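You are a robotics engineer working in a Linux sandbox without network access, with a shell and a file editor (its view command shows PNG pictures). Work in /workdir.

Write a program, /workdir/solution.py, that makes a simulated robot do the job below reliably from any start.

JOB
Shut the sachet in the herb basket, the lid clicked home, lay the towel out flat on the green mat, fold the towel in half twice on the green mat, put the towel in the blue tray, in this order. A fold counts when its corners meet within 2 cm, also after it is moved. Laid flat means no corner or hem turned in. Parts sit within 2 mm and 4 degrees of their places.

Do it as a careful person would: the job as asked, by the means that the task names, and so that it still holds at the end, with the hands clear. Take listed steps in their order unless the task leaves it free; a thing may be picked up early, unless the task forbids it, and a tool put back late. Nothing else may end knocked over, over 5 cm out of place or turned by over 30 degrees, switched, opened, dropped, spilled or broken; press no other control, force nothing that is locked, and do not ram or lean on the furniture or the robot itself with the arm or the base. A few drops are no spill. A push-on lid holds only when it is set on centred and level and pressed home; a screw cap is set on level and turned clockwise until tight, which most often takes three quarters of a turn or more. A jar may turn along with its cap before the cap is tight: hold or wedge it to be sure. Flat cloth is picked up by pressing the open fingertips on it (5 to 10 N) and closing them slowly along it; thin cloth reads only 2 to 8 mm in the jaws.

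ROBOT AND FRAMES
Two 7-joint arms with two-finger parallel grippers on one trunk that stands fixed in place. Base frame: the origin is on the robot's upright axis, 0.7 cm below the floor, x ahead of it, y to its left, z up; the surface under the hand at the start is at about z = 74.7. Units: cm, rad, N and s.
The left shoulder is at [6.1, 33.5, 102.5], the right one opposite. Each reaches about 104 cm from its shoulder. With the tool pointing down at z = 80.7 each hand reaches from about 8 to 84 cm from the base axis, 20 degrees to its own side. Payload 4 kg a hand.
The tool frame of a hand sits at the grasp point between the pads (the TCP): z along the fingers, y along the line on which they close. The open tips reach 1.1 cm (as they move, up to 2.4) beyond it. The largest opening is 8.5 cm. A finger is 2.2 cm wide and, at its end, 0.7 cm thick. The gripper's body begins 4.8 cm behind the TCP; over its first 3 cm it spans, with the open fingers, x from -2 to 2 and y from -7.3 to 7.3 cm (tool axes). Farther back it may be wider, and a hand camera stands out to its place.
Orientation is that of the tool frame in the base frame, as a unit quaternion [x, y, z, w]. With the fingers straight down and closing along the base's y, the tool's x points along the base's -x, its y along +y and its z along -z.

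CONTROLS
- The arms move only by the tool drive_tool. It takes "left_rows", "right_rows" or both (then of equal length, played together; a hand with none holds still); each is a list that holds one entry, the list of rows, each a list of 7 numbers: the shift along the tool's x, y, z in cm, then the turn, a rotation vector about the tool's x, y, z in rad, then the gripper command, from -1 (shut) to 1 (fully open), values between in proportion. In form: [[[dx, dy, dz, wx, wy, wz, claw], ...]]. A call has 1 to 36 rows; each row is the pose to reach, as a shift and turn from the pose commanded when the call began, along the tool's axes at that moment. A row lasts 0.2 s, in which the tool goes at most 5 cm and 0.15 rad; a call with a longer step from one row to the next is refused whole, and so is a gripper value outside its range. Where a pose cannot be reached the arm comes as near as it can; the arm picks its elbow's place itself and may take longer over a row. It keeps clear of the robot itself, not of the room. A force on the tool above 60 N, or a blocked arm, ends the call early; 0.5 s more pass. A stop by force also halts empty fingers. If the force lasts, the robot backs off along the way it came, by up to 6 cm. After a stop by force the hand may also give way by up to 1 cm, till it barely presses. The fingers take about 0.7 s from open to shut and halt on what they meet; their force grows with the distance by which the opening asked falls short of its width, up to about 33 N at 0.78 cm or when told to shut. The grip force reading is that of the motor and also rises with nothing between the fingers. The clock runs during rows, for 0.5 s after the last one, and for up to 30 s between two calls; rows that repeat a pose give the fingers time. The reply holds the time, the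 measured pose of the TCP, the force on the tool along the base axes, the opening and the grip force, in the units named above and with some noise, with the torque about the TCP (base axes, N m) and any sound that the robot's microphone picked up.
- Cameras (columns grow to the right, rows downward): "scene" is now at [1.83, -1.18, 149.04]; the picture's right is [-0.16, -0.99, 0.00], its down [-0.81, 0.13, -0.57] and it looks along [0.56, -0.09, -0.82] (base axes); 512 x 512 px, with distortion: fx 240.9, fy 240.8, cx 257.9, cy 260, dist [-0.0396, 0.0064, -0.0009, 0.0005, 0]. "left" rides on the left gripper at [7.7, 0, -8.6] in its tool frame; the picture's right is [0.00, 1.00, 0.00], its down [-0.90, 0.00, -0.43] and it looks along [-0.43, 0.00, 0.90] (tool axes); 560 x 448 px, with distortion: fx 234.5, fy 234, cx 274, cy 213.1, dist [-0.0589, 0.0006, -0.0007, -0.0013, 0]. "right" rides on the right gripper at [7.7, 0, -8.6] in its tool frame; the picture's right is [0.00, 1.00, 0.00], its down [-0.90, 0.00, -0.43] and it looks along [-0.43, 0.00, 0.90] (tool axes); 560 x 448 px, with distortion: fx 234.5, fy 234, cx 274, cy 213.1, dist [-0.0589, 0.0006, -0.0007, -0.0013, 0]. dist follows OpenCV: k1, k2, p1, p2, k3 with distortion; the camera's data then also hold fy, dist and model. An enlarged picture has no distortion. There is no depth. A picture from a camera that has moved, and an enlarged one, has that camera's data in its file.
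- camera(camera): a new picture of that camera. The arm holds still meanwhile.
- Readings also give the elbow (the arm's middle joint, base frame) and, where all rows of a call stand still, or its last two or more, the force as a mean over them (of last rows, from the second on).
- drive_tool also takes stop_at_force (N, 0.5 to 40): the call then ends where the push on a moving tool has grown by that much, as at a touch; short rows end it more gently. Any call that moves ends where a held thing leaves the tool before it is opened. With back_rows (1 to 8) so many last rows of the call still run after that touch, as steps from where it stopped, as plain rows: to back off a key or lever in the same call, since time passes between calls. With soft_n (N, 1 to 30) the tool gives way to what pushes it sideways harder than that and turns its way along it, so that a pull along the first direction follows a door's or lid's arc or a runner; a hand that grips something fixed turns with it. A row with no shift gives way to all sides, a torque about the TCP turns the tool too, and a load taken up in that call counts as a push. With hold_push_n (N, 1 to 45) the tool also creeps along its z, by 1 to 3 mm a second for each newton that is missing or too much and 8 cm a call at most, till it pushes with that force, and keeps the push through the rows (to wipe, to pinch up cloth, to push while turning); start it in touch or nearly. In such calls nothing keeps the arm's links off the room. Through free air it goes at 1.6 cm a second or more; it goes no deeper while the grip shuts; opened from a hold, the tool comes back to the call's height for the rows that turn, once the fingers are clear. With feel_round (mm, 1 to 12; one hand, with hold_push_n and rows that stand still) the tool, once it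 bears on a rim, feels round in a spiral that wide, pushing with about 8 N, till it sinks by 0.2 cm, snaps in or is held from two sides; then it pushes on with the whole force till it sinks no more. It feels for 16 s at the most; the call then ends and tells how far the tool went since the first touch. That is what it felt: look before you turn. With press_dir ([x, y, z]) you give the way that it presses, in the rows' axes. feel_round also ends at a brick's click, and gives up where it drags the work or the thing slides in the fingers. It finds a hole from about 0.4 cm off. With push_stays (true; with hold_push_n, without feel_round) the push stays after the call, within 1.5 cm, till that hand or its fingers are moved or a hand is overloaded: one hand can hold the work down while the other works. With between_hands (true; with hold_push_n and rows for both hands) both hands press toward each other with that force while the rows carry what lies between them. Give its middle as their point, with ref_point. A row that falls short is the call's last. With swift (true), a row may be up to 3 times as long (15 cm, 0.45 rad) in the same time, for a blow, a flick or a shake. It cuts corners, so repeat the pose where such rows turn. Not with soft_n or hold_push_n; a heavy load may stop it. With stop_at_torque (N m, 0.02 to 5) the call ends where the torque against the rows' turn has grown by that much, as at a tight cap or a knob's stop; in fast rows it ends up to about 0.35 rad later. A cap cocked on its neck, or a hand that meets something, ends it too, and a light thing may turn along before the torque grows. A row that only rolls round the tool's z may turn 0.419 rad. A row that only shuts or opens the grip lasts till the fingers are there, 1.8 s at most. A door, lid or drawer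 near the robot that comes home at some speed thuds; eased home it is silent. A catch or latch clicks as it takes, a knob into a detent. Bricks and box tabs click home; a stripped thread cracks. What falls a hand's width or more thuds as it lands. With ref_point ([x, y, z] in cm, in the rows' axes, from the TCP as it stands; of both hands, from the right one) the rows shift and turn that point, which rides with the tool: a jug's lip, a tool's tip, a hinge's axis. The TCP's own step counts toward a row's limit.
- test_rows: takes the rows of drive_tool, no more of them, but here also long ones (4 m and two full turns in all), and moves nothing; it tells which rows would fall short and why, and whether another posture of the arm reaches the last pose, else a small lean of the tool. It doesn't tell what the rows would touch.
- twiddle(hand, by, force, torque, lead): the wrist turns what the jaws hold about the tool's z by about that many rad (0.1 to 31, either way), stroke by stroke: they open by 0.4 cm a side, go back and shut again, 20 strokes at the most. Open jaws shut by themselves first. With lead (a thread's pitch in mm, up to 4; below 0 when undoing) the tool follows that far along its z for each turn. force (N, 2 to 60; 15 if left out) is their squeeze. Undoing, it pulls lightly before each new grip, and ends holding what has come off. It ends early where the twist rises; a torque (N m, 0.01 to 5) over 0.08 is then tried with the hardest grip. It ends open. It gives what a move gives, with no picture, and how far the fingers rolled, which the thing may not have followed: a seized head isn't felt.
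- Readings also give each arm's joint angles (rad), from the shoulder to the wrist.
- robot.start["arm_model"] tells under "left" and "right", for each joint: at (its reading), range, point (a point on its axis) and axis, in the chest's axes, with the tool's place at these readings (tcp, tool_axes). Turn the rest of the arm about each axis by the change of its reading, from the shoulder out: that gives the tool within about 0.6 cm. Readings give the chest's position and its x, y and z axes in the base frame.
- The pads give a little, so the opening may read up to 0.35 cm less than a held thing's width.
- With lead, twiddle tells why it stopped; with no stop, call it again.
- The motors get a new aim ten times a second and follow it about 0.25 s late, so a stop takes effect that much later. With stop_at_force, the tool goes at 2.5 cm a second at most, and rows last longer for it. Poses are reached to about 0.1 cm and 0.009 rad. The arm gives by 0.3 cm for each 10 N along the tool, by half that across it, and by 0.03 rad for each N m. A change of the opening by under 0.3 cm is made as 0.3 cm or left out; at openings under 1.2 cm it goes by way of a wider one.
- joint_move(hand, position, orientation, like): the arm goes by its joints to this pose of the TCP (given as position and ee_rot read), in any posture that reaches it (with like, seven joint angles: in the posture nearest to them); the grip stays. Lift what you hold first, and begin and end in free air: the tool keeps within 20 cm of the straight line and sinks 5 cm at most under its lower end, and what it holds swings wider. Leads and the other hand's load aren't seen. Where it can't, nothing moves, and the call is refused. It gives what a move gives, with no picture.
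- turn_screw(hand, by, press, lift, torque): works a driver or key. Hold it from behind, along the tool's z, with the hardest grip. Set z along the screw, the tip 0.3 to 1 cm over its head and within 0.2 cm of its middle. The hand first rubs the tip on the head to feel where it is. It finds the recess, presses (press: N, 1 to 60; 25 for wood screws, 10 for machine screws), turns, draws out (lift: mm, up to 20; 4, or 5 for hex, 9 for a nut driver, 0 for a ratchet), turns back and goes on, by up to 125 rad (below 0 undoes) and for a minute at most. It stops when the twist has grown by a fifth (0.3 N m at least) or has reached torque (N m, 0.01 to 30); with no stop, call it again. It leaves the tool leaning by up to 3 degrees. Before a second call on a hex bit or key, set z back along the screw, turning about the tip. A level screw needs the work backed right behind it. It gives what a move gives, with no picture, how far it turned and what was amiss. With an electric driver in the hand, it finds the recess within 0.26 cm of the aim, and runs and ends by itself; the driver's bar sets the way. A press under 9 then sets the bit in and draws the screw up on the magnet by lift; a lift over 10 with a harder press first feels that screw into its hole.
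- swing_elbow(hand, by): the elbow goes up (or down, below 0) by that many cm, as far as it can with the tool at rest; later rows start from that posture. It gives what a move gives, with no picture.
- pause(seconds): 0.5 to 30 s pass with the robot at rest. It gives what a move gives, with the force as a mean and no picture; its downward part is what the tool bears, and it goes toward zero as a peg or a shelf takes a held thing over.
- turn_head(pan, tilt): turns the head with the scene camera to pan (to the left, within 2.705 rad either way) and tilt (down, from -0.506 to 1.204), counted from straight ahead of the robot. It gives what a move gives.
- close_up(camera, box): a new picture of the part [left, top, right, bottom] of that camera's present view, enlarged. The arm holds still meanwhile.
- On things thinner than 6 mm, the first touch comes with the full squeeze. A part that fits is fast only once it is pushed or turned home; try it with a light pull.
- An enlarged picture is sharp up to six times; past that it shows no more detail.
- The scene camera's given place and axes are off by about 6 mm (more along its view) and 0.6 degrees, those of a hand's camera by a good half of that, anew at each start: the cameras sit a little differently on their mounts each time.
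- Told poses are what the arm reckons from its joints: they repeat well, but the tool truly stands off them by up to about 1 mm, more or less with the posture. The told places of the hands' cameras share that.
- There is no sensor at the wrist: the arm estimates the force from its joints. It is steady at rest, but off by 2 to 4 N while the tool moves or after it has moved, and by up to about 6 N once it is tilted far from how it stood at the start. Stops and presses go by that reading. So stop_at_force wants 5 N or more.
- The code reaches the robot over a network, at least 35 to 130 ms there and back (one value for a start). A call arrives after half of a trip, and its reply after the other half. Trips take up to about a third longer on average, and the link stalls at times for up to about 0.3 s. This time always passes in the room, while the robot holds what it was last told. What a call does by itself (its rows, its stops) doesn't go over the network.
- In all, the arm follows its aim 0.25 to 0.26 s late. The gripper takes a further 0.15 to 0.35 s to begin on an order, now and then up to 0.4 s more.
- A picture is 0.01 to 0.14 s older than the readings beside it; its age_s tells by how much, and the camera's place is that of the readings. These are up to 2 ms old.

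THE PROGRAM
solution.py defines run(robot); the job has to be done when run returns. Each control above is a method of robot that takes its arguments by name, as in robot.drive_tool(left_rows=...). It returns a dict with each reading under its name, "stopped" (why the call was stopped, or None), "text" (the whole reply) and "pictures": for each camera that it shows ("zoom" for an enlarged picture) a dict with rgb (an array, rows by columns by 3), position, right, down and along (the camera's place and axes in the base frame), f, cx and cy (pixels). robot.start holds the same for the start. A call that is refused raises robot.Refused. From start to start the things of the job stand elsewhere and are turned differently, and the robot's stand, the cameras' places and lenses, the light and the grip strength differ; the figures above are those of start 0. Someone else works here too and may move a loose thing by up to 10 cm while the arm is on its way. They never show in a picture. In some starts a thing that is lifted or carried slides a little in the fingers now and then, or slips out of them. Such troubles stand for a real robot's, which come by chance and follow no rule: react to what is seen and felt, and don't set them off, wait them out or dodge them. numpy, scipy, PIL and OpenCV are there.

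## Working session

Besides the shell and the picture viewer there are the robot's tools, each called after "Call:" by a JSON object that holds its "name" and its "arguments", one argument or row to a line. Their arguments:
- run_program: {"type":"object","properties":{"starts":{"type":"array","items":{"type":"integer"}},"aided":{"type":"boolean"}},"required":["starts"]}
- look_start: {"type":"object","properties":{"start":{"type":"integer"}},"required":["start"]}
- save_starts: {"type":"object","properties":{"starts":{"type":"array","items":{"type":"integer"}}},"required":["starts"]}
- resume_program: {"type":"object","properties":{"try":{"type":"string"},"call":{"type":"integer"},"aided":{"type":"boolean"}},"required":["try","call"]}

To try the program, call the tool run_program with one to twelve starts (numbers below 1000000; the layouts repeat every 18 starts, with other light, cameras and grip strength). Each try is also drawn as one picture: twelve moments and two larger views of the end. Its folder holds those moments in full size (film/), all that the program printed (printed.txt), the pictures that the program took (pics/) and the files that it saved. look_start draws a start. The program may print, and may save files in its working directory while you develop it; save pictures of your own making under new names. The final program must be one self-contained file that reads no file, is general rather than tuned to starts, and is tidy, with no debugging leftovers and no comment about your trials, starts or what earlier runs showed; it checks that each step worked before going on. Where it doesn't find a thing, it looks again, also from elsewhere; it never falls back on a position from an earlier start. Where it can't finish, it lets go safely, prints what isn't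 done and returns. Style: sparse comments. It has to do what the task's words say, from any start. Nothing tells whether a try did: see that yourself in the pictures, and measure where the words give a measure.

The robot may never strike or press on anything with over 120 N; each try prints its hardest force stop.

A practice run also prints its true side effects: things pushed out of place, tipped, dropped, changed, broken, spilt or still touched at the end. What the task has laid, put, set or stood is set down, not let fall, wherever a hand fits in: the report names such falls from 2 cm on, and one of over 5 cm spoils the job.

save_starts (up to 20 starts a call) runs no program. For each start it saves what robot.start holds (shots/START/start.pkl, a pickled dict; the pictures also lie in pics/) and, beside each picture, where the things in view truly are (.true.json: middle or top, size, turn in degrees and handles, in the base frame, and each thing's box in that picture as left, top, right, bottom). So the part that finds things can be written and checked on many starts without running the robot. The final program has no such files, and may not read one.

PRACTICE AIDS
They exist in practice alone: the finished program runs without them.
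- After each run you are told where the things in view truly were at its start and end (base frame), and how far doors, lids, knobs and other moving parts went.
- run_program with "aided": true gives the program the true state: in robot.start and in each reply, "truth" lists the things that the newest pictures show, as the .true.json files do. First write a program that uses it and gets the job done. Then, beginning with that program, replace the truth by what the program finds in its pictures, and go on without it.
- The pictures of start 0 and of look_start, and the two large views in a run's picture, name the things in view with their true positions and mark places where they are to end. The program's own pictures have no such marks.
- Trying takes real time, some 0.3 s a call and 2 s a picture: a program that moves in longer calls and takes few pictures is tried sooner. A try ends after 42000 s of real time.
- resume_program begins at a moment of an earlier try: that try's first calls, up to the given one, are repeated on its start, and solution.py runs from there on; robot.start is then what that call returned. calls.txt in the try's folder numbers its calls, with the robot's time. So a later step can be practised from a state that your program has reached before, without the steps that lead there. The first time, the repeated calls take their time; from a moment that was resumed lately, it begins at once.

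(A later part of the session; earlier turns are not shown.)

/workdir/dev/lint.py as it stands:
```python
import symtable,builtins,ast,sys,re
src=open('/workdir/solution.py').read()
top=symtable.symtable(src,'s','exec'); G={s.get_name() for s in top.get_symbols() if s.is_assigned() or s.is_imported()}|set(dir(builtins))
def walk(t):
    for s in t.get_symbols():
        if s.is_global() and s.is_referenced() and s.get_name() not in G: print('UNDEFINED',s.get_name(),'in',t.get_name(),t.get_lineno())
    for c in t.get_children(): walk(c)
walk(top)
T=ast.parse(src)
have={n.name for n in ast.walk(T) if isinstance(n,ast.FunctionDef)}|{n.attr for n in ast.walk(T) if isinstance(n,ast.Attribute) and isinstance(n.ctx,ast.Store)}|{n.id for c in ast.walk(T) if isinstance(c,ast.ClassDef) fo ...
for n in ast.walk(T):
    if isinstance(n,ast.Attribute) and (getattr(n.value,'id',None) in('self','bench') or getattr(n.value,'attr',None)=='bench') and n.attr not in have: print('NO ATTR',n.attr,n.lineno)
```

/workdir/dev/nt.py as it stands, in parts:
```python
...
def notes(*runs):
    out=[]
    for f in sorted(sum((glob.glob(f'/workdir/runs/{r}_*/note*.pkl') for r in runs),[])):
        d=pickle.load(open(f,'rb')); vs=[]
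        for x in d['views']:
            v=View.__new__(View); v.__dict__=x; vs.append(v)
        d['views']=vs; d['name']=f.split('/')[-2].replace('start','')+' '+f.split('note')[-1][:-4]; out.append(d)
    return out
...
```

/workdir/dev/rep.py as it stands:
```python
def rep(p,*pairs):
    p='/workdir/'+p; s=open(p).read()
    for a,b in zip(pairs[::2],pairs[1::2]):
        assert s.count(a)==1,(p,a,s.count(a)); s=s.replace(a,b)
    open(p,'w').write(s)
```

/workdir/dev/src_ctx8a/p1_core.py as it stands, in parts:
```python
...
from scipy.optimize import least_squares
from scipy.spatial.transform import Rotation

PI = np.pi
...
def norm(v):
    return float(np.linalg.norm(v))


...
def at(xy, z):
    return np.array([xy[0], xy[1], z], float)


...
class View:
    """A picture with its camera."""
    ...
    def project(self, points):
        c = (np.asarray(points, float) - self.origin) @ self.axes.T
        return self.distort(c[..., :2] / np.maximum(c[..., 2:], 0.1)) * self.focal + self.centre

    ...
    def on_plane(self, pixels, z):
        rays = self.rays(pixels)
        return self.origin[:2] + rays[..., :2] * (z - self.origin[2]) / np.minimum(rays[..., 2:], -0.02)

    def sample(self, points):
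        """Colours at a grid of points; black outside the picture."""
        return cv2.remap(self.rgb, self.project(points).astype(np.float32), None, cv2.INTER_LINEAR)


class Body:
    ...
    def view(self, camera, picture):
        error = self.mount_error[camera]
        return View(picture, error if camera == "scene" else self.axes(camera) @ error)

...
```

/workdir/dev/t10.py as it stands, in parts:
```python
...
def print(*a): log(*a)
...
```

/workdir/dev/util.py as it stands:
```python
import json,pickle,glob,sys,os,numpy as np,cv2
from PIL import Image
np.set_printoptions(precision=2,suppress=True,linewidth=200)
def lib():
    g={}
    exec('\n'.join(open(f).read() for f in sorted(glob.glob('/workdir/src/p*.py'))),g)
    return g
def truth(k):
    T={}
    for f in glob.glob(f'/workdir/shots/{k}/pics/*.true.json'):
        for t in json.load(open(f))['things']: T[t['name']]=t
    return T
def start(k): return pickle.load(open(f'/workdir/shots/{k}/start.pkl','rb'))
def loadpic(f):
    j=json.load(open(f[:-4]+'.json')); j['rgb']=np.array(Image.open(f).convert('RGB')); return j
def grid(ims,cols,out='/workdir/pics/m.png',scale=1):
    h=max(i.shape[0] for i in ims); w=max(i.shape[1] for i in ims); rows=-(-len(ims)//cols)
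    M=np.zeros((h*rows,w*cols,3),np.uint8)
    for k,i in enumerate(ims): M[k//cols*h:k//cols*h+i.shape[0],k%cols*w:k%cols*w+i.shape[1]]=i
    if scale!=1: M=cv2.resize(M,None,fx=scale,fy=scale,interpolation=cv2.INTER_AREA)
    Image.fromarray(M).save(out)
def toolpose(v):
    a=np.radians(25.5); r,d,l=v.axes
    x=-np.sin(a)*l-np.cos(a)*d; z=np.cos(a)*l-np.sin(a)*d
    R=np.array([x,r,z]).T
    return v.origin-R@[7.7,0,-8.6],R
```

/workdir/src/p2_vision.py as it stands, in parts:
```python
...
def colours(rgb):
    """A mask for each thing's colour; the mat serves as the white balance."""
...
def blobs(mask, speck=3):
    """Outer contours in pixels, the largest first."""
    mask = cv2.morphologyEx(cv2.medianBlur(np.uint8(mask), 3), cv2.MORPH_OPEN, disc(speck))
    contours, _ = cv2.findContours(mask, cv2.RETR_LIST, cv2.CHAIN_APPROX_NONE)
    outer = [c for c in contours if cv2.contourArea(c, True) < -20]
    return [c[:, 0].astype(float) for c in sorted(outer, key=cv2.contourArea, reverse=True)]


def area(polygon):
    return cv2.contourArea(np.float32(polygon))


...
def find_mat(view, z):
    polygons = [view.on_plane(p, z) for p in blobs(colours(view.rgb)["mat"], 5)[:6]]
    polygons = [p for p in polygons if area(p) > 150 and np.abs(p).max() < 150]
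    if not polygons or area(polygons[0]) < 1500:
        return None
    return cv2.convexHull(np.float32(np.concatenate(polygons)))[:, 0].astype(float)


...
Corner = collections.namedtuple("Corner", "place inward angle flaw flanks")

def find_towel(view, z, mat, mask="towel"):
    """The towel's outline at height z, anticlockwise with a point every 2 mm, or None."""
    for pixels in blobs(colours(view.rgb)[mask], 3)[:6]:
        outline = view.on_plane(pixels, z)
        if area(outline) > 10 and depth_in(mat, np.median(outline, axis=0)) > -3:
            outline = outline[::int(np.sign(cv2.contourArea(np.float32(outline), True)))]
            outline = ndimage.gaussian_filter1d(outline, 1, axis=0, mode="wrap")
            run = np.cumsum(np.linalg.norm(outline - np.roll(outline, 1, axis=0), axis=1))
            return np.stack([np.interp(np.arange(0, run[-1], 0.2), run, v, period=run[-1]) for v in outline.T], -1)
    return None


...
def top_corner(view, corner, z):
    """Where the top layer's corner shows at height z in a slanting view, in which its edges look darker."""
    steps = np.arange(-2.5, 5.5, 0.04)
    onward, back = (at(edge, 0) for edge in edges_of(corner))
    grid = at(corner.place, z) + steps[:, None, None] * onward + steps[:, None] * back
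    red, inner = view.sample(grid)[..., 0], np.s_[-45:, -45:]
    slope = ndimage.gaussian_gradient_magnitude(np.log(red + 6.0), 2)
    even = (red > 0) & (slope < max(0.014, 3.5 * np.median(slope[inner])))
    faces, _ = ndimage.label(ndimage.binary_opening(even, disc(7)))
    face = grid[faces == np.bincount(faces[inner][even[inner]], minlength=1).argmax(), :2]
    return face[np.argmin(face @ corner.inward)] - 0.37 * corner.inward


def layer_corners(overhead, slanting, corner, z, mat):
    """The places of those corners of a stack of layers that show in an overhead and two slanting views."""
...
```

Call:
{"name": "run_program", "arguments": {
  "starts": [124,125,126,127,128,129,130,131,132,133,134,135]
}}

```text
start 124: the program ran to its end; ended at 383 s after 224 calls; force stops 0; side effects: none; picture: runs/075_start124/film.png
truly, at the start (base frame, cm): herb sachet middle [72.4, -42.7, 76.5], turned -99.0 degrees; basket lid middle [73.4, -34.9, 76.3], turned -99.0 degrees; towel middle [41.6, 22.2, 76.8], its own corners [[52.9, 23.0, 75.4], [48.4, 14.9, 74.8], [45.6, 15.9, 76.5], [39.1, 34.5, 75.2]], 26% lying open; green mat top [68.4, -7.0, 74.5], turned -81.0 degrees; return tray top [59.6, -40.4, 74.9], turned -99.0 degrees
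truly, at the end (base frame, cm): basket lid middle [72.3, -50.0, 79.9], turned -99.0 degrees; towel middle [56.6, -37.4, 76.2], its own corners [[64.5, -46.0, 77.6], [65.7, -45.2, 75.8], [64.3, -45.7, 75.7], [64.0, -45.2, 75.2]], 26% lying open; green mat top [68.4, -7.0, 74.5], turned -81.0 degrees; return tray top [59.7, -40.4, 74.9], turned -99.0 degrees; blue tray middle [59.7, -40.4, 76.3], turned -99.0 degrees
the sachet isn't in the fingers; trying again

start 125: the program ran to its end; ended at 424 s after 232 calls; force stops 0; side effects: none; picture: runs/075_start125/film.png
truly, at the start (base frame, cm): herb sachet middle [58.0, -36.5, 75.2], turned -94.0 degrees; basket lid middle [58.3, -28.7, 75.0], turned -94.0 degrees; towel middle [49.4, 24.0, 75.4], its own corners [[59.6, 21.3, 73.5], [54.1, 15.3, 73.5], [52.5, 17.2, 76.7], [48.8, 38.1, 73.5]], 27% lying open; green mat top [65.0, -9.7, 73.2], turned -94.0 degrees; return tray top [45.0, -35.3, 73.6], turned -94.0 degrees; herb basket middle [57.6, -43.9, 75.8], turned -94.0 degrees; blue tray middle [45.0, -35.3, 75.0], turned -94.0 degrees
truly, at the end (base frame, cm): basket lid middle [57.7, -44.0, 78.6], turned -94.0 degrees; towel middle [41.4, -32.6, 74.8], its own corners [[50.6, -40.5, 74.2], [49.5, -40.0, 73.9], [49.9, -40.0, 76.2], [50.6, -40.1, 74.8]], 25% lying open; green mat top [65.0, -9.7, 73.2], turned -94.0 degrees; return tray top [45.0, -35.3, 73.6], turned -94.0 degrees; blue tray middle [45.0, -35.3, 75.0], turned -94.0 degrees; herb basket middle [57.7, -44.0, 75.8], turned -94.0 degrees

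start 126: the program ran to its end; ended at 695 s after 339 calls; force stops 0; side effects: none; picture: runs/075_start126/film.png
truly, at the start (base frame, cm): herb sachet middle [60.9, -36.9, 76.1], turned -93.0 degrees; basket lid middle [61.1, -29.1, 75.8], turned -93.0 degrees; towel middle [52.4, 12.3, 76.5], its own corners [[62.6, 17.8, 77.1], [58.8, 6.2, 74.4], [58.5, 8.2, 75.0], [40.7, 23.3, 74.4]], 26% lying open; green mat top [67.2, -9.9, 74.1], turned -93.0 degrees; return tray top [48.0, -36.0, 74.5], turned -93.0 degrees; blue tray middle [48.0, -36.0, 75.8], turned -93.0 degrees; herb basket middle [60.8, -44.3, 76.7], turned -93.0 degrees
truly, at the end (base frame, cm): basket lid middle [61.3, -44.3, 79.5], turned -91.0 degrees; towel middle [45.4, -33.7, 75.7], its own corners [[54.3, -41.2, 76.9], [54.6, -41.4, 75.6], [54.4, -40.9, 75.2], [53.4, -41.0, 74.8]], 26% lying open; green mat top [67.2, -9.9, 74.1], turned -93.0 degrees; return tray top [48.0, -36.0, 74.5], turned -93.0 degrees; blue tray middle [48.0, -36.0, 75.8], turned -93.0 degrees; herb basket middle [61.3, -44.3, 76.7], turned -92.0 degrees
the lid isn't in the fingers; trying again

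start 127: the program ran to its end; ended at 393 s after 216 calls; force stops 0; side effects: none; picture: runs/075_start127/film.png
truly, at the start (base frame, cm): herb sachet middle [33.9, -28.2, 75.8], turned 101.0 degrees; basket lid middle [35.7, -35.8, 75.5], turned 101.0 degrees; towel middle [43.0, 25.1, 75.9], its own corners [[53.8, 22.5, 74.2], [47.9, 16.4, 74.1], [45.1, 18.1, 75.6], [43.7, 36.5, 74.1]], 27% lying open; green mat top [61.9, -2.5, 73.8], turned -92.0 degrees; return tray top [46.7, -25.9, 74.2], turned 101.0 degrees; herb basket middle [32.3, -21.0, 76.4], turned 101.0 degrees; blue tray middle [46.7, -25.9, 75.5], turned 101.0 degrees
truly, at the end (base frame, cm): basket lid middle [32.2, -21.0, 79.1], turned 101.0 degrees; towel middle [50.7, -27.1, 75.4], its own corners [[40.1, -23.0, 76.6], [39.7, -22.4, 75.4], [39.6, -22.7, 74.6], [40.9, -22.3, 74.4]], 26% lying open; green mat top [61.9, -2.5, 73.8], turned -92.0 degrees; return tray top [46.7, -25.9, 74.2], turned 101.0 degrees; herb basket middle [32.2, -21.0, 76.4], turned 100.0 degrees; blue tray middle [46.7, -25.9, 75.5], turned 101.0 degrees; pump head middle [54.6, -80.0, 80.6], turned -92.0 degrees

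start 128: the program ran to its end; ended at 376 s after 225 calls; force stops 0; side effects: none; picture: runs/075_start128/film.png
truly, at the start (base frame, cm): herb sachet middle [55.7, -39.2, 75.9], turned -91.0 degrees; basket lid middle [55.6, -31.4, 75.6], turned -91.0 degrees; towel middle [41.4, 19.9, 76.0], its own corners [[53.0, 18.3, 74.3], [46.6, 11.0, 74.2], [43.9, 13.1, 76.7], [40.5, 34.1, 74.2]], 27% lying open; green mat top [61.2, -12.0, 73.9], turned -91.0 degrees; return tray top [42.7, -38.6, 74.3], turned -91.0 degrees; herb basket middle [55.7, -46.6, 76.5], turned -91.0 degrees; blue tray middle [42.7, -38.6, 75.6], turned -91.0 degrees
truly, at the end (base frame, cm): basket lid middle [55.9, -46.7, 79.2], turned -91.0 degrees; towel middle [39.0, -36.5, 75.5], its own corners [[47.9, -43.0, 76.7], [48.7, -43.4, 75.4], [48.7, -43.3, 74.8], [47.3, -43.2, 74.6]], 26% lying open; green mat top [61.2, -12.0, 73.9], turned -91.0 degrees; return tray top [42.7, -38.7, 74.3], turned -91.0 degrees; blue tray middle [42.7, -38.7, 75.6], turned -91.0 degrees; herb basket middle [55.9, -46.7, 76.5], turned -91.0 degrees

start 129: the program ran to its end; ended at 1219 s after 623 calls; force stops 0; side effects: none; picture: runs/075_start129/film.png
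truly, at the start (base frame, cm): herb sachet middle [73.7, -30.9, 75.9], turned -76.0 degrees; basket lid middle [71.6, -23.4, 75.7], turned -76.0 degrees; towel middle [51.8, 21.3, 76.1], its own corners [[63.2, 22.2, 74.2], [58.4, 14.3, 74.2], [55.8, 15.3, 75.9], [49.5, 33.4, 74.2]], 27% lying open; green mat top [71.9, -3.2, 73.9], turned -76.0 degrees; return tray top [61.0, -33.8, 74.3], turned -76.0 degrees
truly, at the end (base frame, cm): basket lid middle [76.0, -38.1, 79.3], turned -76.0 degrees; towel middle [56.3, 15.7, 75.1], its own corners [[52.2, 12.3, 74.2], [68.2, -2.6, 75.2], [56.7, 19.6, 74.2], [55.3, 39.4, 74.5]], 53% lying open; green mat top [71.9, -3.2, 73.9], turned -76.0 degrees; return tray top [61.0, -33.8, 74.3], turned -76.0 degrees; blue tray middle [61.0, -33.8, 75.7], turned -76.0 degrees
n
the towel isn't where it was; trying again
the towel isn't where it was; trying again
the towel isn't where it was; trying again
the towel isn't where it was; trying again
the towel isn't where it was; trying again
the towel isn't where it was; trying again
the towel isn't where it was; trying again
the towel isn't where it was; trying again
the towel isn't where it was; trying again
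the towel isn't where it was; trying again
the towel isn't where it was; trying again
the towel isn't where it was; trying again
the towel isn't where it was; trying again
the towel isn't where it was; trying again
the towel isn't where it was; trying again
the towel isn't where it was; trying again
the towel isn't where it was; trying again
the towel isn't where it was; trying again
the towel isn't where it was; trying again
the towel isn't where it was; trying again
the towel isn't where it was; trying again
the towel isn't where it was; trying again
the towel isn't where it was; trying again
the towel isn't where it was; trying again
the towel isn't where it was; trying again
the towel isn't where it was; trying again
the towel isn't where it was; trying again
the towel isn't where it was; trying again
the towel isn't where it was; trying again
the towel isn't where it was; trying again
the towel isn't where it was; trying again
the towel isn't where it was; trying again
the towel isn't where it was; trying again
the towel isn't where it was; trying again
the towel isn't where it was; trying again
the towel isn't where it was; trying again
the towel isn't where it was; trying again
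the towel isn't where it was; trying again
the towel isn't where it was; trying again
the towel isn't where it was; trying again
the towel isn't where it was; trying again
the towel isn't where it was; trying again
the towel isn't where it was; trying again
the towel isn't where it was; trying again
the towel isn't where it was; trying again
the towel isn't where it was; trying again
the towel isn't where it was; trying again
the towel isn't where it was; trying again
the towel isn't where it was; trying again
the towel isn't where it was; trying again
the towel won't lie flat; trying again
the towel won't lie flat; trying again
the towel won't lie flat; trying again
the towel won't lie flat; trying again
the towel won't lie flat; trying again
the towel won't lie flat; trying again
the towel won't lie flat; trying again
Not done (the towel won't lie flat): fold the towel and put it in the tray

start 130: the program ran to its end; ended at 544 s after 298 calls; force stops 0; side effects: none; picture: runs/075_start130/film.png
truly, at the start (base frame, cm): herb sachet middle [60.4, -33.5, 75.3], turned -103.0 degrees; basket lid middle [62.0, -25.9, 75.1], turned -103.0 degrees; towel middle [59.0, 21.9, 75.6], its own corners [[70.1, 23.7, 75.6], [65.3, 14.4, 73.6], [65.2, 15.7, 74.2], [53.0, 33.9, 73.6]], 25% lying open; green mat top [71.5, -8.1, 73.3], turned -103.0 degrees; return tray top [47.8, -30.3, 73.7], turned -103.0 degrees; blue tray middle [47.8, -30.3, 75.1], turned -103.0 degrees; herb basket middle [58.9, -40.8, 75.9], turned -103.0 degrees
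truly, at the end (base frame, cm): basket lid middle [59.0, -40.8, 78.7], turned -103.0 degrees; towel middle [44.4, -27.3, 74.9], its own corners [[52.5, -35.9, 74.9], [51.6, -35.8, 76.0], [51.4, -35.5, 74.0], [52.5, -36.1, 74.1]], 26% lying open; green mat top [71.5, -8.1, 73.3], turned -103.0 degrees; return tray top [47.8, -30.3, 73.7], turned -103.0 degrees; blue tray middle [47.8, -30.3, 75.1], turned -103.0 degrees; herb basket middle [59.0, -40.8, 75.9], turned -103.0 degrees; knurled nut middle [50.7, -78.8, 82.4], turned -103.0 degrees; pump head middle [49.7, -82.9, 80.1], turned -103.0 degrees

start 131: the program ran to its end; ended at 516 s after 262 calls; force stops 0; side effects: none; picture: runs/075_start131/film.png
truly, at the start (base frame, cm): herb sachet middle [65.1, -36.1, 76.1], turned -7.0 degrees; basket lid middle [57.3, -35.3, 75.8], turned -7.0 degrees; towel middle [41.6, 4.1, 76.4], its own corners [[51.3, 8.1, 75.0], [48.9, -1.1, 74.3], [48.0, 0.7, 77.1], [35.2, 16.4, 74.7]], 24% lying open; green mat top [70.6, -17.7, 74.1], turned -76.0 degrees; return tray top [63.2, -48.9, 74.5], turned -7.0 degrees; blue tray middle [63.2, -48.9, 75.8], turned -7.0 degrees; herb basket middle [72.4, -36.8, 76.7], turned -7.0 degrees
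truly, at the end (base frame, cm): basket lid middle [73.1, -36.8, 79.4], turned -7.0 degrees; towel middle [58.8, -50.8, 75.7], its own corners [[50.8, -58.7, 74.8], [51.4, -60.0, 74.8], [51.1, -59.8, 75.6], [51.2, -59.5, 76.5]], 26% lying open; green mat top [70.6, -17.7, 74.1], turned -76.0 degrees; return tray top [63.2, -48.9, 74.5], turned -7.0 degrees; blue tray middle [63.2, -48.9, 75.8], turned -7.0 degrees

start 132: the program ran to its end; ended at 1301 s after 641 calls; force stops 0; side effects: none; picture: runs/075_start132/film.png
truly, at the start (base frame, cm): herb sachet middle [46.9, -44.9, 75.3], turned 143.0 degrees; basket lid middle [53.3, -49.4, 75.1], turned 143.0 degrees; towel middle [44.7, 14.6, 75.5], its own corners [[56.0, 16.6, 73.6], [50.7, 7.1, 73.6], [49.8, 9.5, 76.7], [41.0, 28.4, 73.6]], 27% lying open; green mat top [67.0, -8.7, 73.3], turned -84.0 degrees; return tray top [54.8, -34.6, 73.7], turned 143.0 degrees; herb basket middle [40.8, -40.6, 75.9], turned 143.0 degrees; blue tray middle [54.8, -34.6, 75.1], turned 143.0 degrees
truly, at the end (base frame, cm): basket lid middle [41.3, -40.8, 78.7], turned 143.0 degrees; towel middle [59.4, -32.5, 74.9], its own corners [[48.1, -36.5, 74.4], [48.8, -35.7, 74.0], [48.5, -35.8, 76.2], [48.0, -36.0, 75.1]], 26% lying open; green mat top [67.0, -8.7, 73.3], turned -84.0 degrees; return tray top [54.9, -34.6, 73.7], turned 144.0 degrees; herb basket middle [41.3, -40.8, 75.9], turned 144.0 degrees; blue tray middle [54.9, -34.6, 75.1], turned 144.0 degrees
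the sachet isn't in the fingers; trying again
the fingers missed a layer of the towel; trying again
the towel isn't in the fingers; trying again
the towel's corners don't meet; trying again
the towel's corners don't meet; trying again

start 133: the program ran to its end; ended at 552 s after 288 calls; force stops 0; side effects: none; picture: runs/075_start133/film.png
truly, at the start (base frame, cm): herb sachet middle [67.3, -38.3, 75.7], turned -97.0 degrees; basket lid middle [68.0, -30.5, 75.5], turned -97.0 degrees; towel middle [52.1, 21.5, 75.9], its own corners [[63.2, 23.1, 74.0], [58.0, 14.1, 74.0], [57.4, 16.6, 78.6], [47.1, 34.4, 74.0]], 26% lying open; green mat top [67.0, -8.7, 73.7], turned -85.0 degrees; return tray top [54.4, -36.5, 74.1], turned -97.0 degrees; blue tray middle [54.4, -36.5, 75.5], turned -97.0 degrees; herb basket middle [66.6, -45.7, 76.3], turned -97.0 degrees
truly, at the end (base frame, cm): basket lid middle [67.3, -45.9, 79.1], turned -96.0 degrees; towel middle [51.1, -33.6, 75.3], its own corners [[59.4, -41.1, 74.4], [60.3, -40.8, 74.7], [59.8, -41.4, 75.4], [59.0, -41.7, 75.9]], 26% lying open; green mat top [67.0, -8.7, 73.7], turned -85.0 degrees; return tray top [54.4, -36.5, 74.1], turned -97.0 degrees; blue tray middle [54.4, -36.5, 75.5], turned -97.0 degrees; herb basket middle [67.3, -45.9, 76.3], turned -95.0 degrees

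start 134: the program ran to its end; ended at 1942 s after 1151 calls; force stops 0; side effects: none; picture: runs/075_start134/film.png
truly, at the start (base frame, cm): herb sachet middle [67.6, -42.3, 75.3], turned -80.0 degrees; basket lid middle [66.0, -34.7, 75.1], turned -80.0 degrees; towel middle [49.1, 15.5, 75.4], its own corners [[60.3, 15.7, 74.1], [55.6, 8.0, 73.6], [52.5, 8.4, 76.1], [45.9, 29.6, 73.6]], 27% lying open; green mat top [67.6, -14.5, 73.3], turned -80.0 degrees; return tray top [54.8, -44.3, 73.7], turned -80.0 degrees; blue tray middle [54.8, -44.3, 75.1], turned -80.0 degrees; herb basket middle [69.2, -49.5, 75.9], turned -80.0 degrees
truly, at the end (base frame, cm): basket lid middle [69.5, -49.6, 78.7], turned -79.0 degrees; towel middle [51.5, -41.3, 74.9], its own corners [[41.9, -35.0, 75.8], [40.4, -35.9, 74.7], [41.1, -36.6, 74.5], [41.7, -36.5, 74.0]], 25% lying open; green mat top [67.6, -14.5, 73.3], turned -80.0 degrees; return tray top [54.8, -44.4, 73.7], turned -80.0 degrees; blue tray middle [54.8, -44.4, 75.1], turned -80.0 degrees
the towel isn't where it was; trying again
the towel isn't where it was; trying again
the towel's corners don't meet; trying again
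the towel's corners don't meet; trying again
the towel isn't where it was; trying again
the towel isn't in the fingers; trying again
the towel isn't where it was; trying again
the towel isn't where it was; trying again
the towel isn't where it was; trying again
the towel isn't where it was; trying again
the towel isn't where it was; trying again
the towel isn't where it was; trying again
the towel isn't where it was; trying again
the towel's corners don't meet; trying again
the towel's corners don't meet; trying again
the towel isn't in the fingers; trying again
the towel isn't where it was; trying again
the towel isn't where it was; trying again
the towel isn't where it was; trying again
the towel isn't where it was; trying again
the towel isn't where it was; trying again
the towel isn't where it was; trying again
the towel isn't where it was; trying again
the towel isn't where it was; trying again
the towel isn't where it was; trying again
the towel isn't where it was; trying again
the towel isn't where it was; trying again
the towel isn't where it was; trying again
the towel isn't where it was; trying again
the towel isn't where it was; trying again
the towel isn't where it was; trying again
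the towel isn't where it was; trying again
the towel isn't where it was; trying again
the towel isn't where it was; trying again
the towel isn't where it was; trying again
the towel isn't where it was; trying again
the towel isn't where it was; trying again
the towel isn't where it was; trying again
the towel's corners don't meet; trying again
the towel's corners don't meet; trying again
the towel isn't where it was; trying again
the towel isn't where it was; trying again
the towel isn't where it was; trying again

start 135: the program ran to its end; ended at 351 s after 202 calls; force stops 0; side effects: none; picture: runs/075_start135/film.png
truly, at the start (base frame, cm): herb sachet middle [56.3, -37.8, 76.5], turned -93.0 degrees; basket lid middle [56.5, -30.0, 76.3], turned -93.0 degrees; towel middle [41.2, 14.7, 76.8], its own corners [[52.4, 13.2, 74.8], [46.4, 6.3, 74.8], [44.7, 8.3, 77.1], [40.6, 27.6, 74.8]], 26% lying open; green mat top [62.9, -10.9, 74.5], turned -93.0 degrees; return tray top [43.3, -36.7, 74.9], turned -93.0 degrees; herb basket middle [56.0, -45.2, 77.1], turned -93.0 degrees; blue tray middle [43.3, -36.7, 76.3], turned -93.0 degrees
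truly, at the end (base frame, cm): basket lid middle [56.4, -45.2, 79.9], turned -93.0 degrees; towel middle [40.4, -34.4, 76.1], its own corners [[49.1, -42.3, 77.4], [49.9, -41.2, 76.3], [49.4, -41.7, 75.6], [48.5, -41.5, 75.2]], 25% lying open; green mat top [62.9, -10.9, 74.5], turned -93.0 degrees; return tray top [43.3, -36.7, 74.9], turned -93.0 degrees; blue tray middle [43.3, -36.7, 76.3], turned -93.0 degrees; herb basket middle [56.4, -45.2, 77.1], turned -93.0 degrees
```

```bash
cd /workdir && uniq -c runs/075_start129/printed.txt; cd dev; python3 - <<'E'
from corn import *
ims=[]
for s in (129,134):
    fs=sorted(glob.glob(f'/workdir/runs/075_start{s}/pics/*.png'),key=lambda p:int(os.path.basename(p).split('_')[0]))
    n=[int(os.path.basename(p).split('_')[0]) for p in fs]
    bad=[k for k in range(len(fs)-1) if ('left' in fs[k] or 'right' in fs[k]) and 'scene' in fs[k+1] and n[k+1]-n[k]<7 and n[k]>60]
    print(s,len(fs),n[-1],[os.path.basename(fs[k])[:-4] for k in bad])
    for k in ([bad[0],bad[len(bad)//2],bad[-1]] if bad else []):
        z=max(j for j in range(k) if 'zoom' in fs[j])
        im=np.array(Image.open(fs[k]).convert('RGB')); m=colours(im); o=im.copy(); o[m['pink']]=(255,0,0); o[m['towel']]=(255,255,0); o[m['mat']]=(0,255,0)
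        ims+=[cv2.resize(i,(280,224),interpolation=cv2.INTER_AREA) for i in (np.array(Image.open(fs[z]).convert('RGB')),im,o)]
grid(ims,6)
E
```

```text
      1 a move ended early: stopped in row 4 (left hand): the held thing left the tool; the commanded pose is now the measured one; trying again
     54 the towel isn't where it was; trying again
      7 the towel won't lie flat; trying again
      1 Not done (the towel won't lie flat): fold the towel and put it in the tray
129 236 649 ['176_left', '197_left', '203_left', '209_left', '231_left', '237_left', '243_left', '249_left', '255_left', '261_left', '267_left', '273_left', '279_left', '285_left', '291_left', '297_left', '303_left', '339_left', '360_left', '366_left', '372_left', '378_left', '384_left', '390_left', '396_left', '402_left', '408_left', '414_left', '467_left', '473_left', '479_left', '485_left', '491_left', '497_left', '503_left', '509_left', '515_left', '521_left', '527_left', '549_left', '555_left', '561_left', '567_left', '573_left', '579_left', '585_left', '591_left', '597_left', '619_left', '625_left', '631_left', '637_left', '643_left']
134 457 1193 ['171_right', '178_right', '352_right', '462_right', '469_right', '476_right', '483_right', '490_right', '497_right', '504_right', '686_right', '699_right', '706_right', '713_right', '720_right', '727_right', '734_right', '741_right', '748_right', '755_right', '762_right', '769_right', '777_right', '784_right', '819_right', '832_right', '839_right', '869_right', '876_right', '883_right', '890_right', '897_right', '1082_right', '1089_right', '1096_right']
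```

View /workdir/pics/m.png

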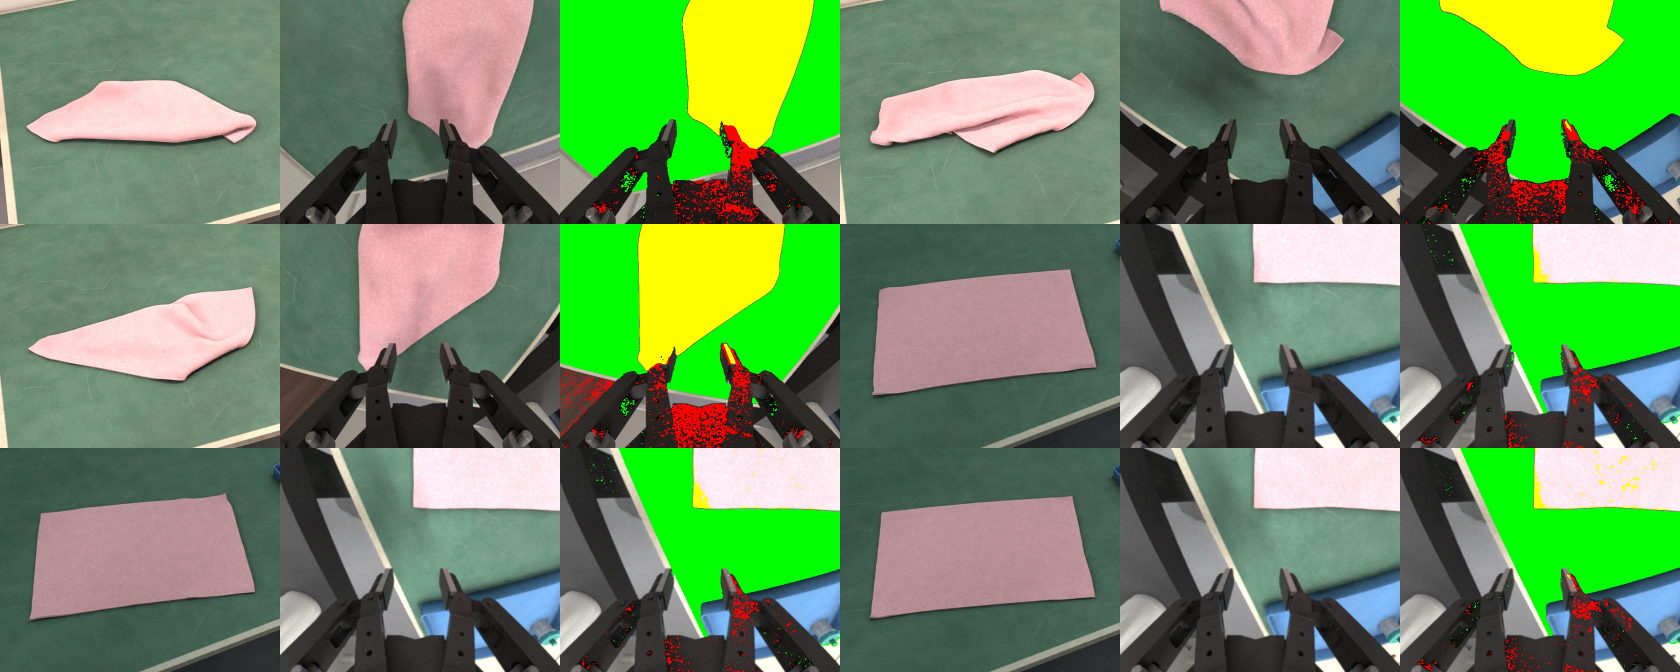

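```bash
cd /workdir/dev; cat > expo.py <<'E'
from corn import *
R='/workdir/runs/075_start'
def before(s,n,kind):
    fs=[p for p in glob.glob(f'{R}{s}/pics/*{kind}.png') if int(os.path.basename(p).split('_')[0])<=n]
    return max(fs,key=lambda p:int(os.path.basename(p).split('_')[0]))
F=[before(129,176,'zoom'),before(129,408,'zoom'),before(129,643,'zoom'),before(129,643,'scene'),before(134,171,'right'),before(134,734,'right'),before(134,1096,'right'),before(134,1200,'right'),before(134,1200,'zoom')]
ims=[]
for f in F:
    im=np.array(Image.open(f).convert('RGB')); m=colours(im); o=im.copy(); o[m['pink']]=(255,0,0); o[m['towel']]=(255,255,0); o[m['mat']]=(0,255,0)
    ims+=[cv2.resize(i,(280,224),interpolation=cv2.INTER_AREA) for i in (im,o)]
    b=cv2.GaussianBlur(im,(0,0),1).astype(int); k=ndimage.binary_erosion((b[...,0]>225)&~m['pink'],iterations=2); L,n=ndimage.label(k)
    print(f[-22:],'mat',np.median(im[m['mat']],0) if m['mat'].any() else '',[(int((L==i).sum()),np.percentile(b[L==i],[10,90],axis=0).astype(int).tolist()) for i in range(1,n+1) if (L==i).sum()>500])
grid(ims,6)
E
python3 expo.py
```

```text
t129/pics/174_zoom.png mat [113. 142. 116.] [(23741, [[253, 217, 215], [254, 227, 224]]), (2444, [[250, 221, 192], [255, 240, 210]]), (1020, [[253, 231, 201], [255, 246, 214]])]
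t129/pics/406_zoom.png mat [112. 141. 116.] [(13511, [[253, 216, 214], [255, 227, 224]]), (4208, [[253, 217, 215], [255, 227, 224]])]
t129/pics/641_zoom.png mat [112. 141. 116.] [(29664, [[253, 216, 215], [254, 225, 223]]), (517, [[253, 230, 201], [255, 239, 209]]), (1288, [[253, 232, 202], [255, 248, 216]])]
129/pics/640_scene.png mat [100. 126. 103.] [(22690, [[228, 206, 189], [246, 222, 204]]), (1825, [[252, 249, 228], [255, 255, 245]]), (569, [[253, 241, 216], [255, 255, 234]]), (6360, [[236, 210, 180], [253, 225, 194]]), (2064, [[241, 222, 213], [255, 254, 246]]), (676, [[230, 209, 198], [245, 225, 214]])]
134/pics/171_right.png mat [114. 153. 133.] [(679, [[234, 224, 200], [248, 238, 213]]), (31447, [[253, 233, 240], [255, 242, 250]]), (572, [[253, 250, 225], [255, 255, 245]]), (797, [[253, 253, 236], [255, 255, 248]])]
134/pics/734_right.png mat [117. 157. 136.] [(817, [[234, 224, 200], [253, 243, 217]]), (33274, [[253, 237, 245], [255, 246, 253]]), (630, [[253, 252, 230], [255, 255, 252]]), (728, [[229, 225, 218], [242, 238, 232]]), (816, [[253, 253, 240], [255, 255, 253]])]
34/pics/1096_right.png mat [112. 150. 130.] [(671, [[231, 222, 197], [246, 238, 211]]), (29683, [[253, 228, 236], [255, 237, 245]]), (691, [[252, 244, 221], [255, 255, 239]]), (745, [[253, 253, 234], [255, 255, 245]])]
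34/pics/1192_right.png mat [118. 158. 138.] [(4547, [[245, 236, 213], [255, 255, 247]]), (11585, [[253, 234, 241], [255, 253, 254]]), (3916, [[253, 246, 221], [255, 254, 233]])]
134/pics/1193_zoom.png mat [125. 167. 146.] [(86031, [[253, 253, 253], [255, 255, 255]]), (5313, [[253, 246, 252], [255, 255, 255]])]
```

View /workdir/pics/m.png

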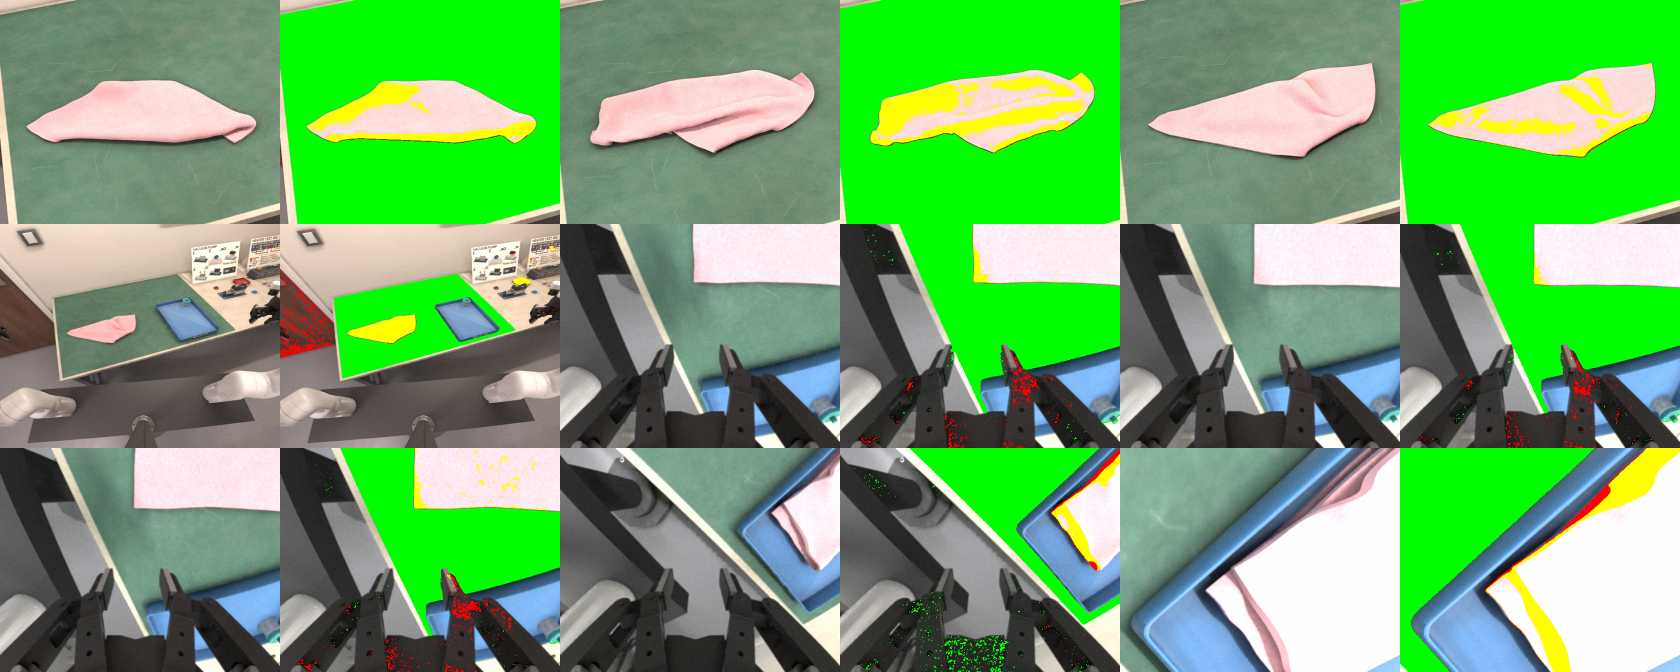

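```bash
cd /workdir && PYTHONPATH=dev python3 - <<'E'
from rep import rep
rep('src/p1_core.py','from scipy.spatial.transform','from scipy.spatial import Delaunay\nfrom scipy.spatial.transform')
rep('src/p2_vision.py',
'''def find_towel(view, z, mat, mask="towel"):''','''def glare_on(view, z, mat):
    """Pixels over the mat that are too bright to show a colour; only the towel is that light."""
    red, green, blue = cv2.split(cv2.medianBlur(view.rgb, 3))
    glare = (red > 235) & (blue > 0.9 * green)
    glare[glare] = Delaunay(mat).find_simplex(view.on_plane(np.argwhere(glare)[:, ::-1], z)) >= 0
    return glare


def find_towel(view, z, mat, mask="towel"):''',
'blobs(colours(view.rgb)[mask], 3)','blobs(colours(view.rgb)[mask] | glare_on(view, z, mat), 3)',
'''    red, inner = view.sample(grid)[..., 0], np.s_[-45:, -45:]
    slope = ndimage.gaussian_gradient_magnitude(np.log(red + 6.0), 2)
    even = (red > 0) &''','''    shade, inner = view.sample(grid).mean(axis=-1), np.s_[-45:, -45:]
    slope = ndimage.gaussian_gradient_magnitude(np.log(shade + 6), 2)
    even = (shade > 0) &''',
'    glare[glare] = ','    glare[np.nonzero(glare)] = ')
E
cd dev; cat > expo2.py <<'E'
from nt import *
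old={}; exec(open('/workdir/dev/final_v3.py').read(),old)
def pics(d): return sorted(glob.glob(d+'/pics/*.png'),key=lambda p:int(os.path.basename(p).split('_')[0]))
ims=[]
for d in sorted(glob.glob('/workdir/runs/07[45]_*')):
    fs=pics(d); mat=find_mat(View(loadpic([f for f in fs if 'scene' in f][1])),74); n=0; diff=[]
    for f in fs[20:]:
        v=View(loadpic(f))
        if (v.rgb[...,0]>235).sum()<5: continue
        n+=1; a,b=old['find_towel'](v,74.4,mat),find_towel(v,74.4,mat); A,B=(0 if o is None else area(o) for o in (a,b))
        if abs(A-B)>0.03*max(A,B): diff.append((f,v,b))
    print(d[-12:],len(fs),n,len(diff))
    for f,v,b in diff[::max(1,len(diff)//14)][:16 if len(diff)>30 else 2]:
        im=v.rgb.copy()
        if b is not None: cv2.polylines(im,[np.int32(v.project([at(p,74.4) for p in b]))],True,(255,0,0),3)
        im=cv2.resize(im,(210,180),interpolation=cv2.INTER_AREA); cv2.putText(im,d[-3:]+' '+f.split('/')[-1][:-4],(2,172),0,0.45,(255,255,0),1); ims.append(im)
grid(ims,8)
N=notes('072','073')
for d in N:
    for v in d['views']: v.raw=v.rgb
for level in (0,290,360,420):
    E=[]
    for d in N:
        c=Corner(d['place'],d['inward'],PI/2,0,None); z=d['z']+0.4*(d['name'][:3]=='072'); V=d['views']
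        for v in V: v.rgb=np.uint8(np.clip(v.raw*(level/np.median(v.raw[...,0][colours(v.raw)['pink']]) if level else 1.),0,255))
        P=layer_corners(V[0],V[1:],c,z,d['mat']); C=d['C'][:,:2]
        E.append([max([0]+[norm(a-b) for a in P for b in P]),max(norm(a-b) for a in C for b in C),norm(P[-1]-C[0]) if P else 9])
    g,t,e=np.array(E).T; print(level,'false alarms',((g>1.9)&(t<1.6)).sum(),'missed',((g<1.8)&(t>2)).sum(),'of',(t>2).sum(),'top off',(e>0.6).sum())
E
python3 expo2.py
```

```text
074_start112 81 24 0
074_start113 82 56 0
074_start114 129 48 0
074_start115 73 30 0
074_start116 73 6 0
074_start117 83 3 0
074_start118 84 24 0
074_start119 104 14 0
074_start120 146 59 0
074_start121 80 0 0
074_start122 70 20 0
074_start123 78 10 0
075_start124 81 55 1
075_start125 80 11 0
075_start126 105 17 0
075_start127 77 26 0
075_start128 83 49 0
075_start129 236 214 70
075_start130 98 2 0
075_start131 85 55 1
075_start132 206 178 1
075_start133 93 60 0
075_start134 457 247 147
075_start135 73 9 0
0 false alarms 0 missed 1 of 11 top off 0
290 false alarms 0 missed 1 of 11 top off 0
360 false alarms 0 missed 1 of 11 top off 3
420 false alarms 0 missed 1 of 11 top off 7
```

View /workdir/pics/m.png

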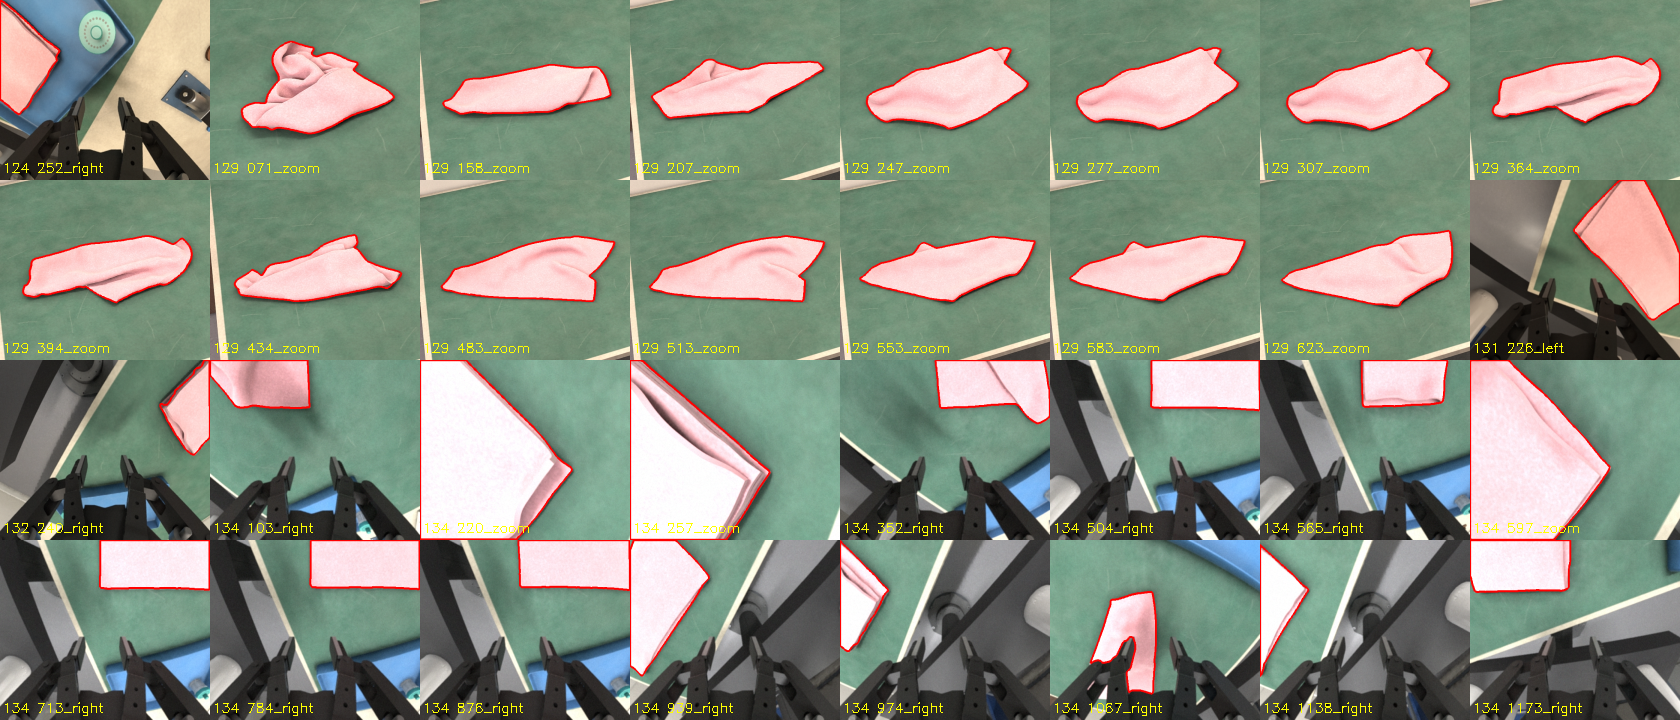

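```bash
cd /workdir; cat src/p*.py > solution.py; cp solution.py dev/final_v4.py; python3 dev/lint.py; awk 'length>125' solution.py; wc -l solution.py; diff dev/final_v3.py solution.py
```

```text
1256 solution.py
13a14
> from scipy.spatial import Delaunay
442a444,451
> def glare_on(view, z, mat):
>     """Pixels over the mat that are too bright to show a colour; only the towel is that light."""
>     red, green, blue = cv2.split(cv2.medianBlur(view.rgb, 3))
>     glare = (red > 235) & (blue > 0.9 * green)
>     glare[np.nonzero(glare)] = Delaunay(mat).find_simplex(view.on_plane(np.argwhere(glare)[:, ::-1], z)) >= 0
>     return glare
> 
> 
445c454
<     for pixels in blobs(colours(view.rgb)[mask], 3)[:6]:
---
>     for pixels in blobs(colours(view.rgb)[mask] | glare_on(view, z, mat), 3)[:6]:
505,507c514,516
<     red, inner = view.sample(grid)[..., 0], np.s_[-45:, -45:]
<     slope = ndimage.gaussian_gradient_magnitude(np.log(red + 6.0), 2)
<     even = (red > 0) & (slope < max(0.014, 3.5 * np.median(slope[inner])))
---
>     shade, inner = view.sample(grid).mean(axis=-1), np.s_[-45:, -45:]
>     slope = ndimage.gaussian_gradient_magnitude(np.log(shade + 6), 2)
>     even = (shade > 0) & (slope < max(0.014, 3.5 * np.median(slope[inner])))
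```

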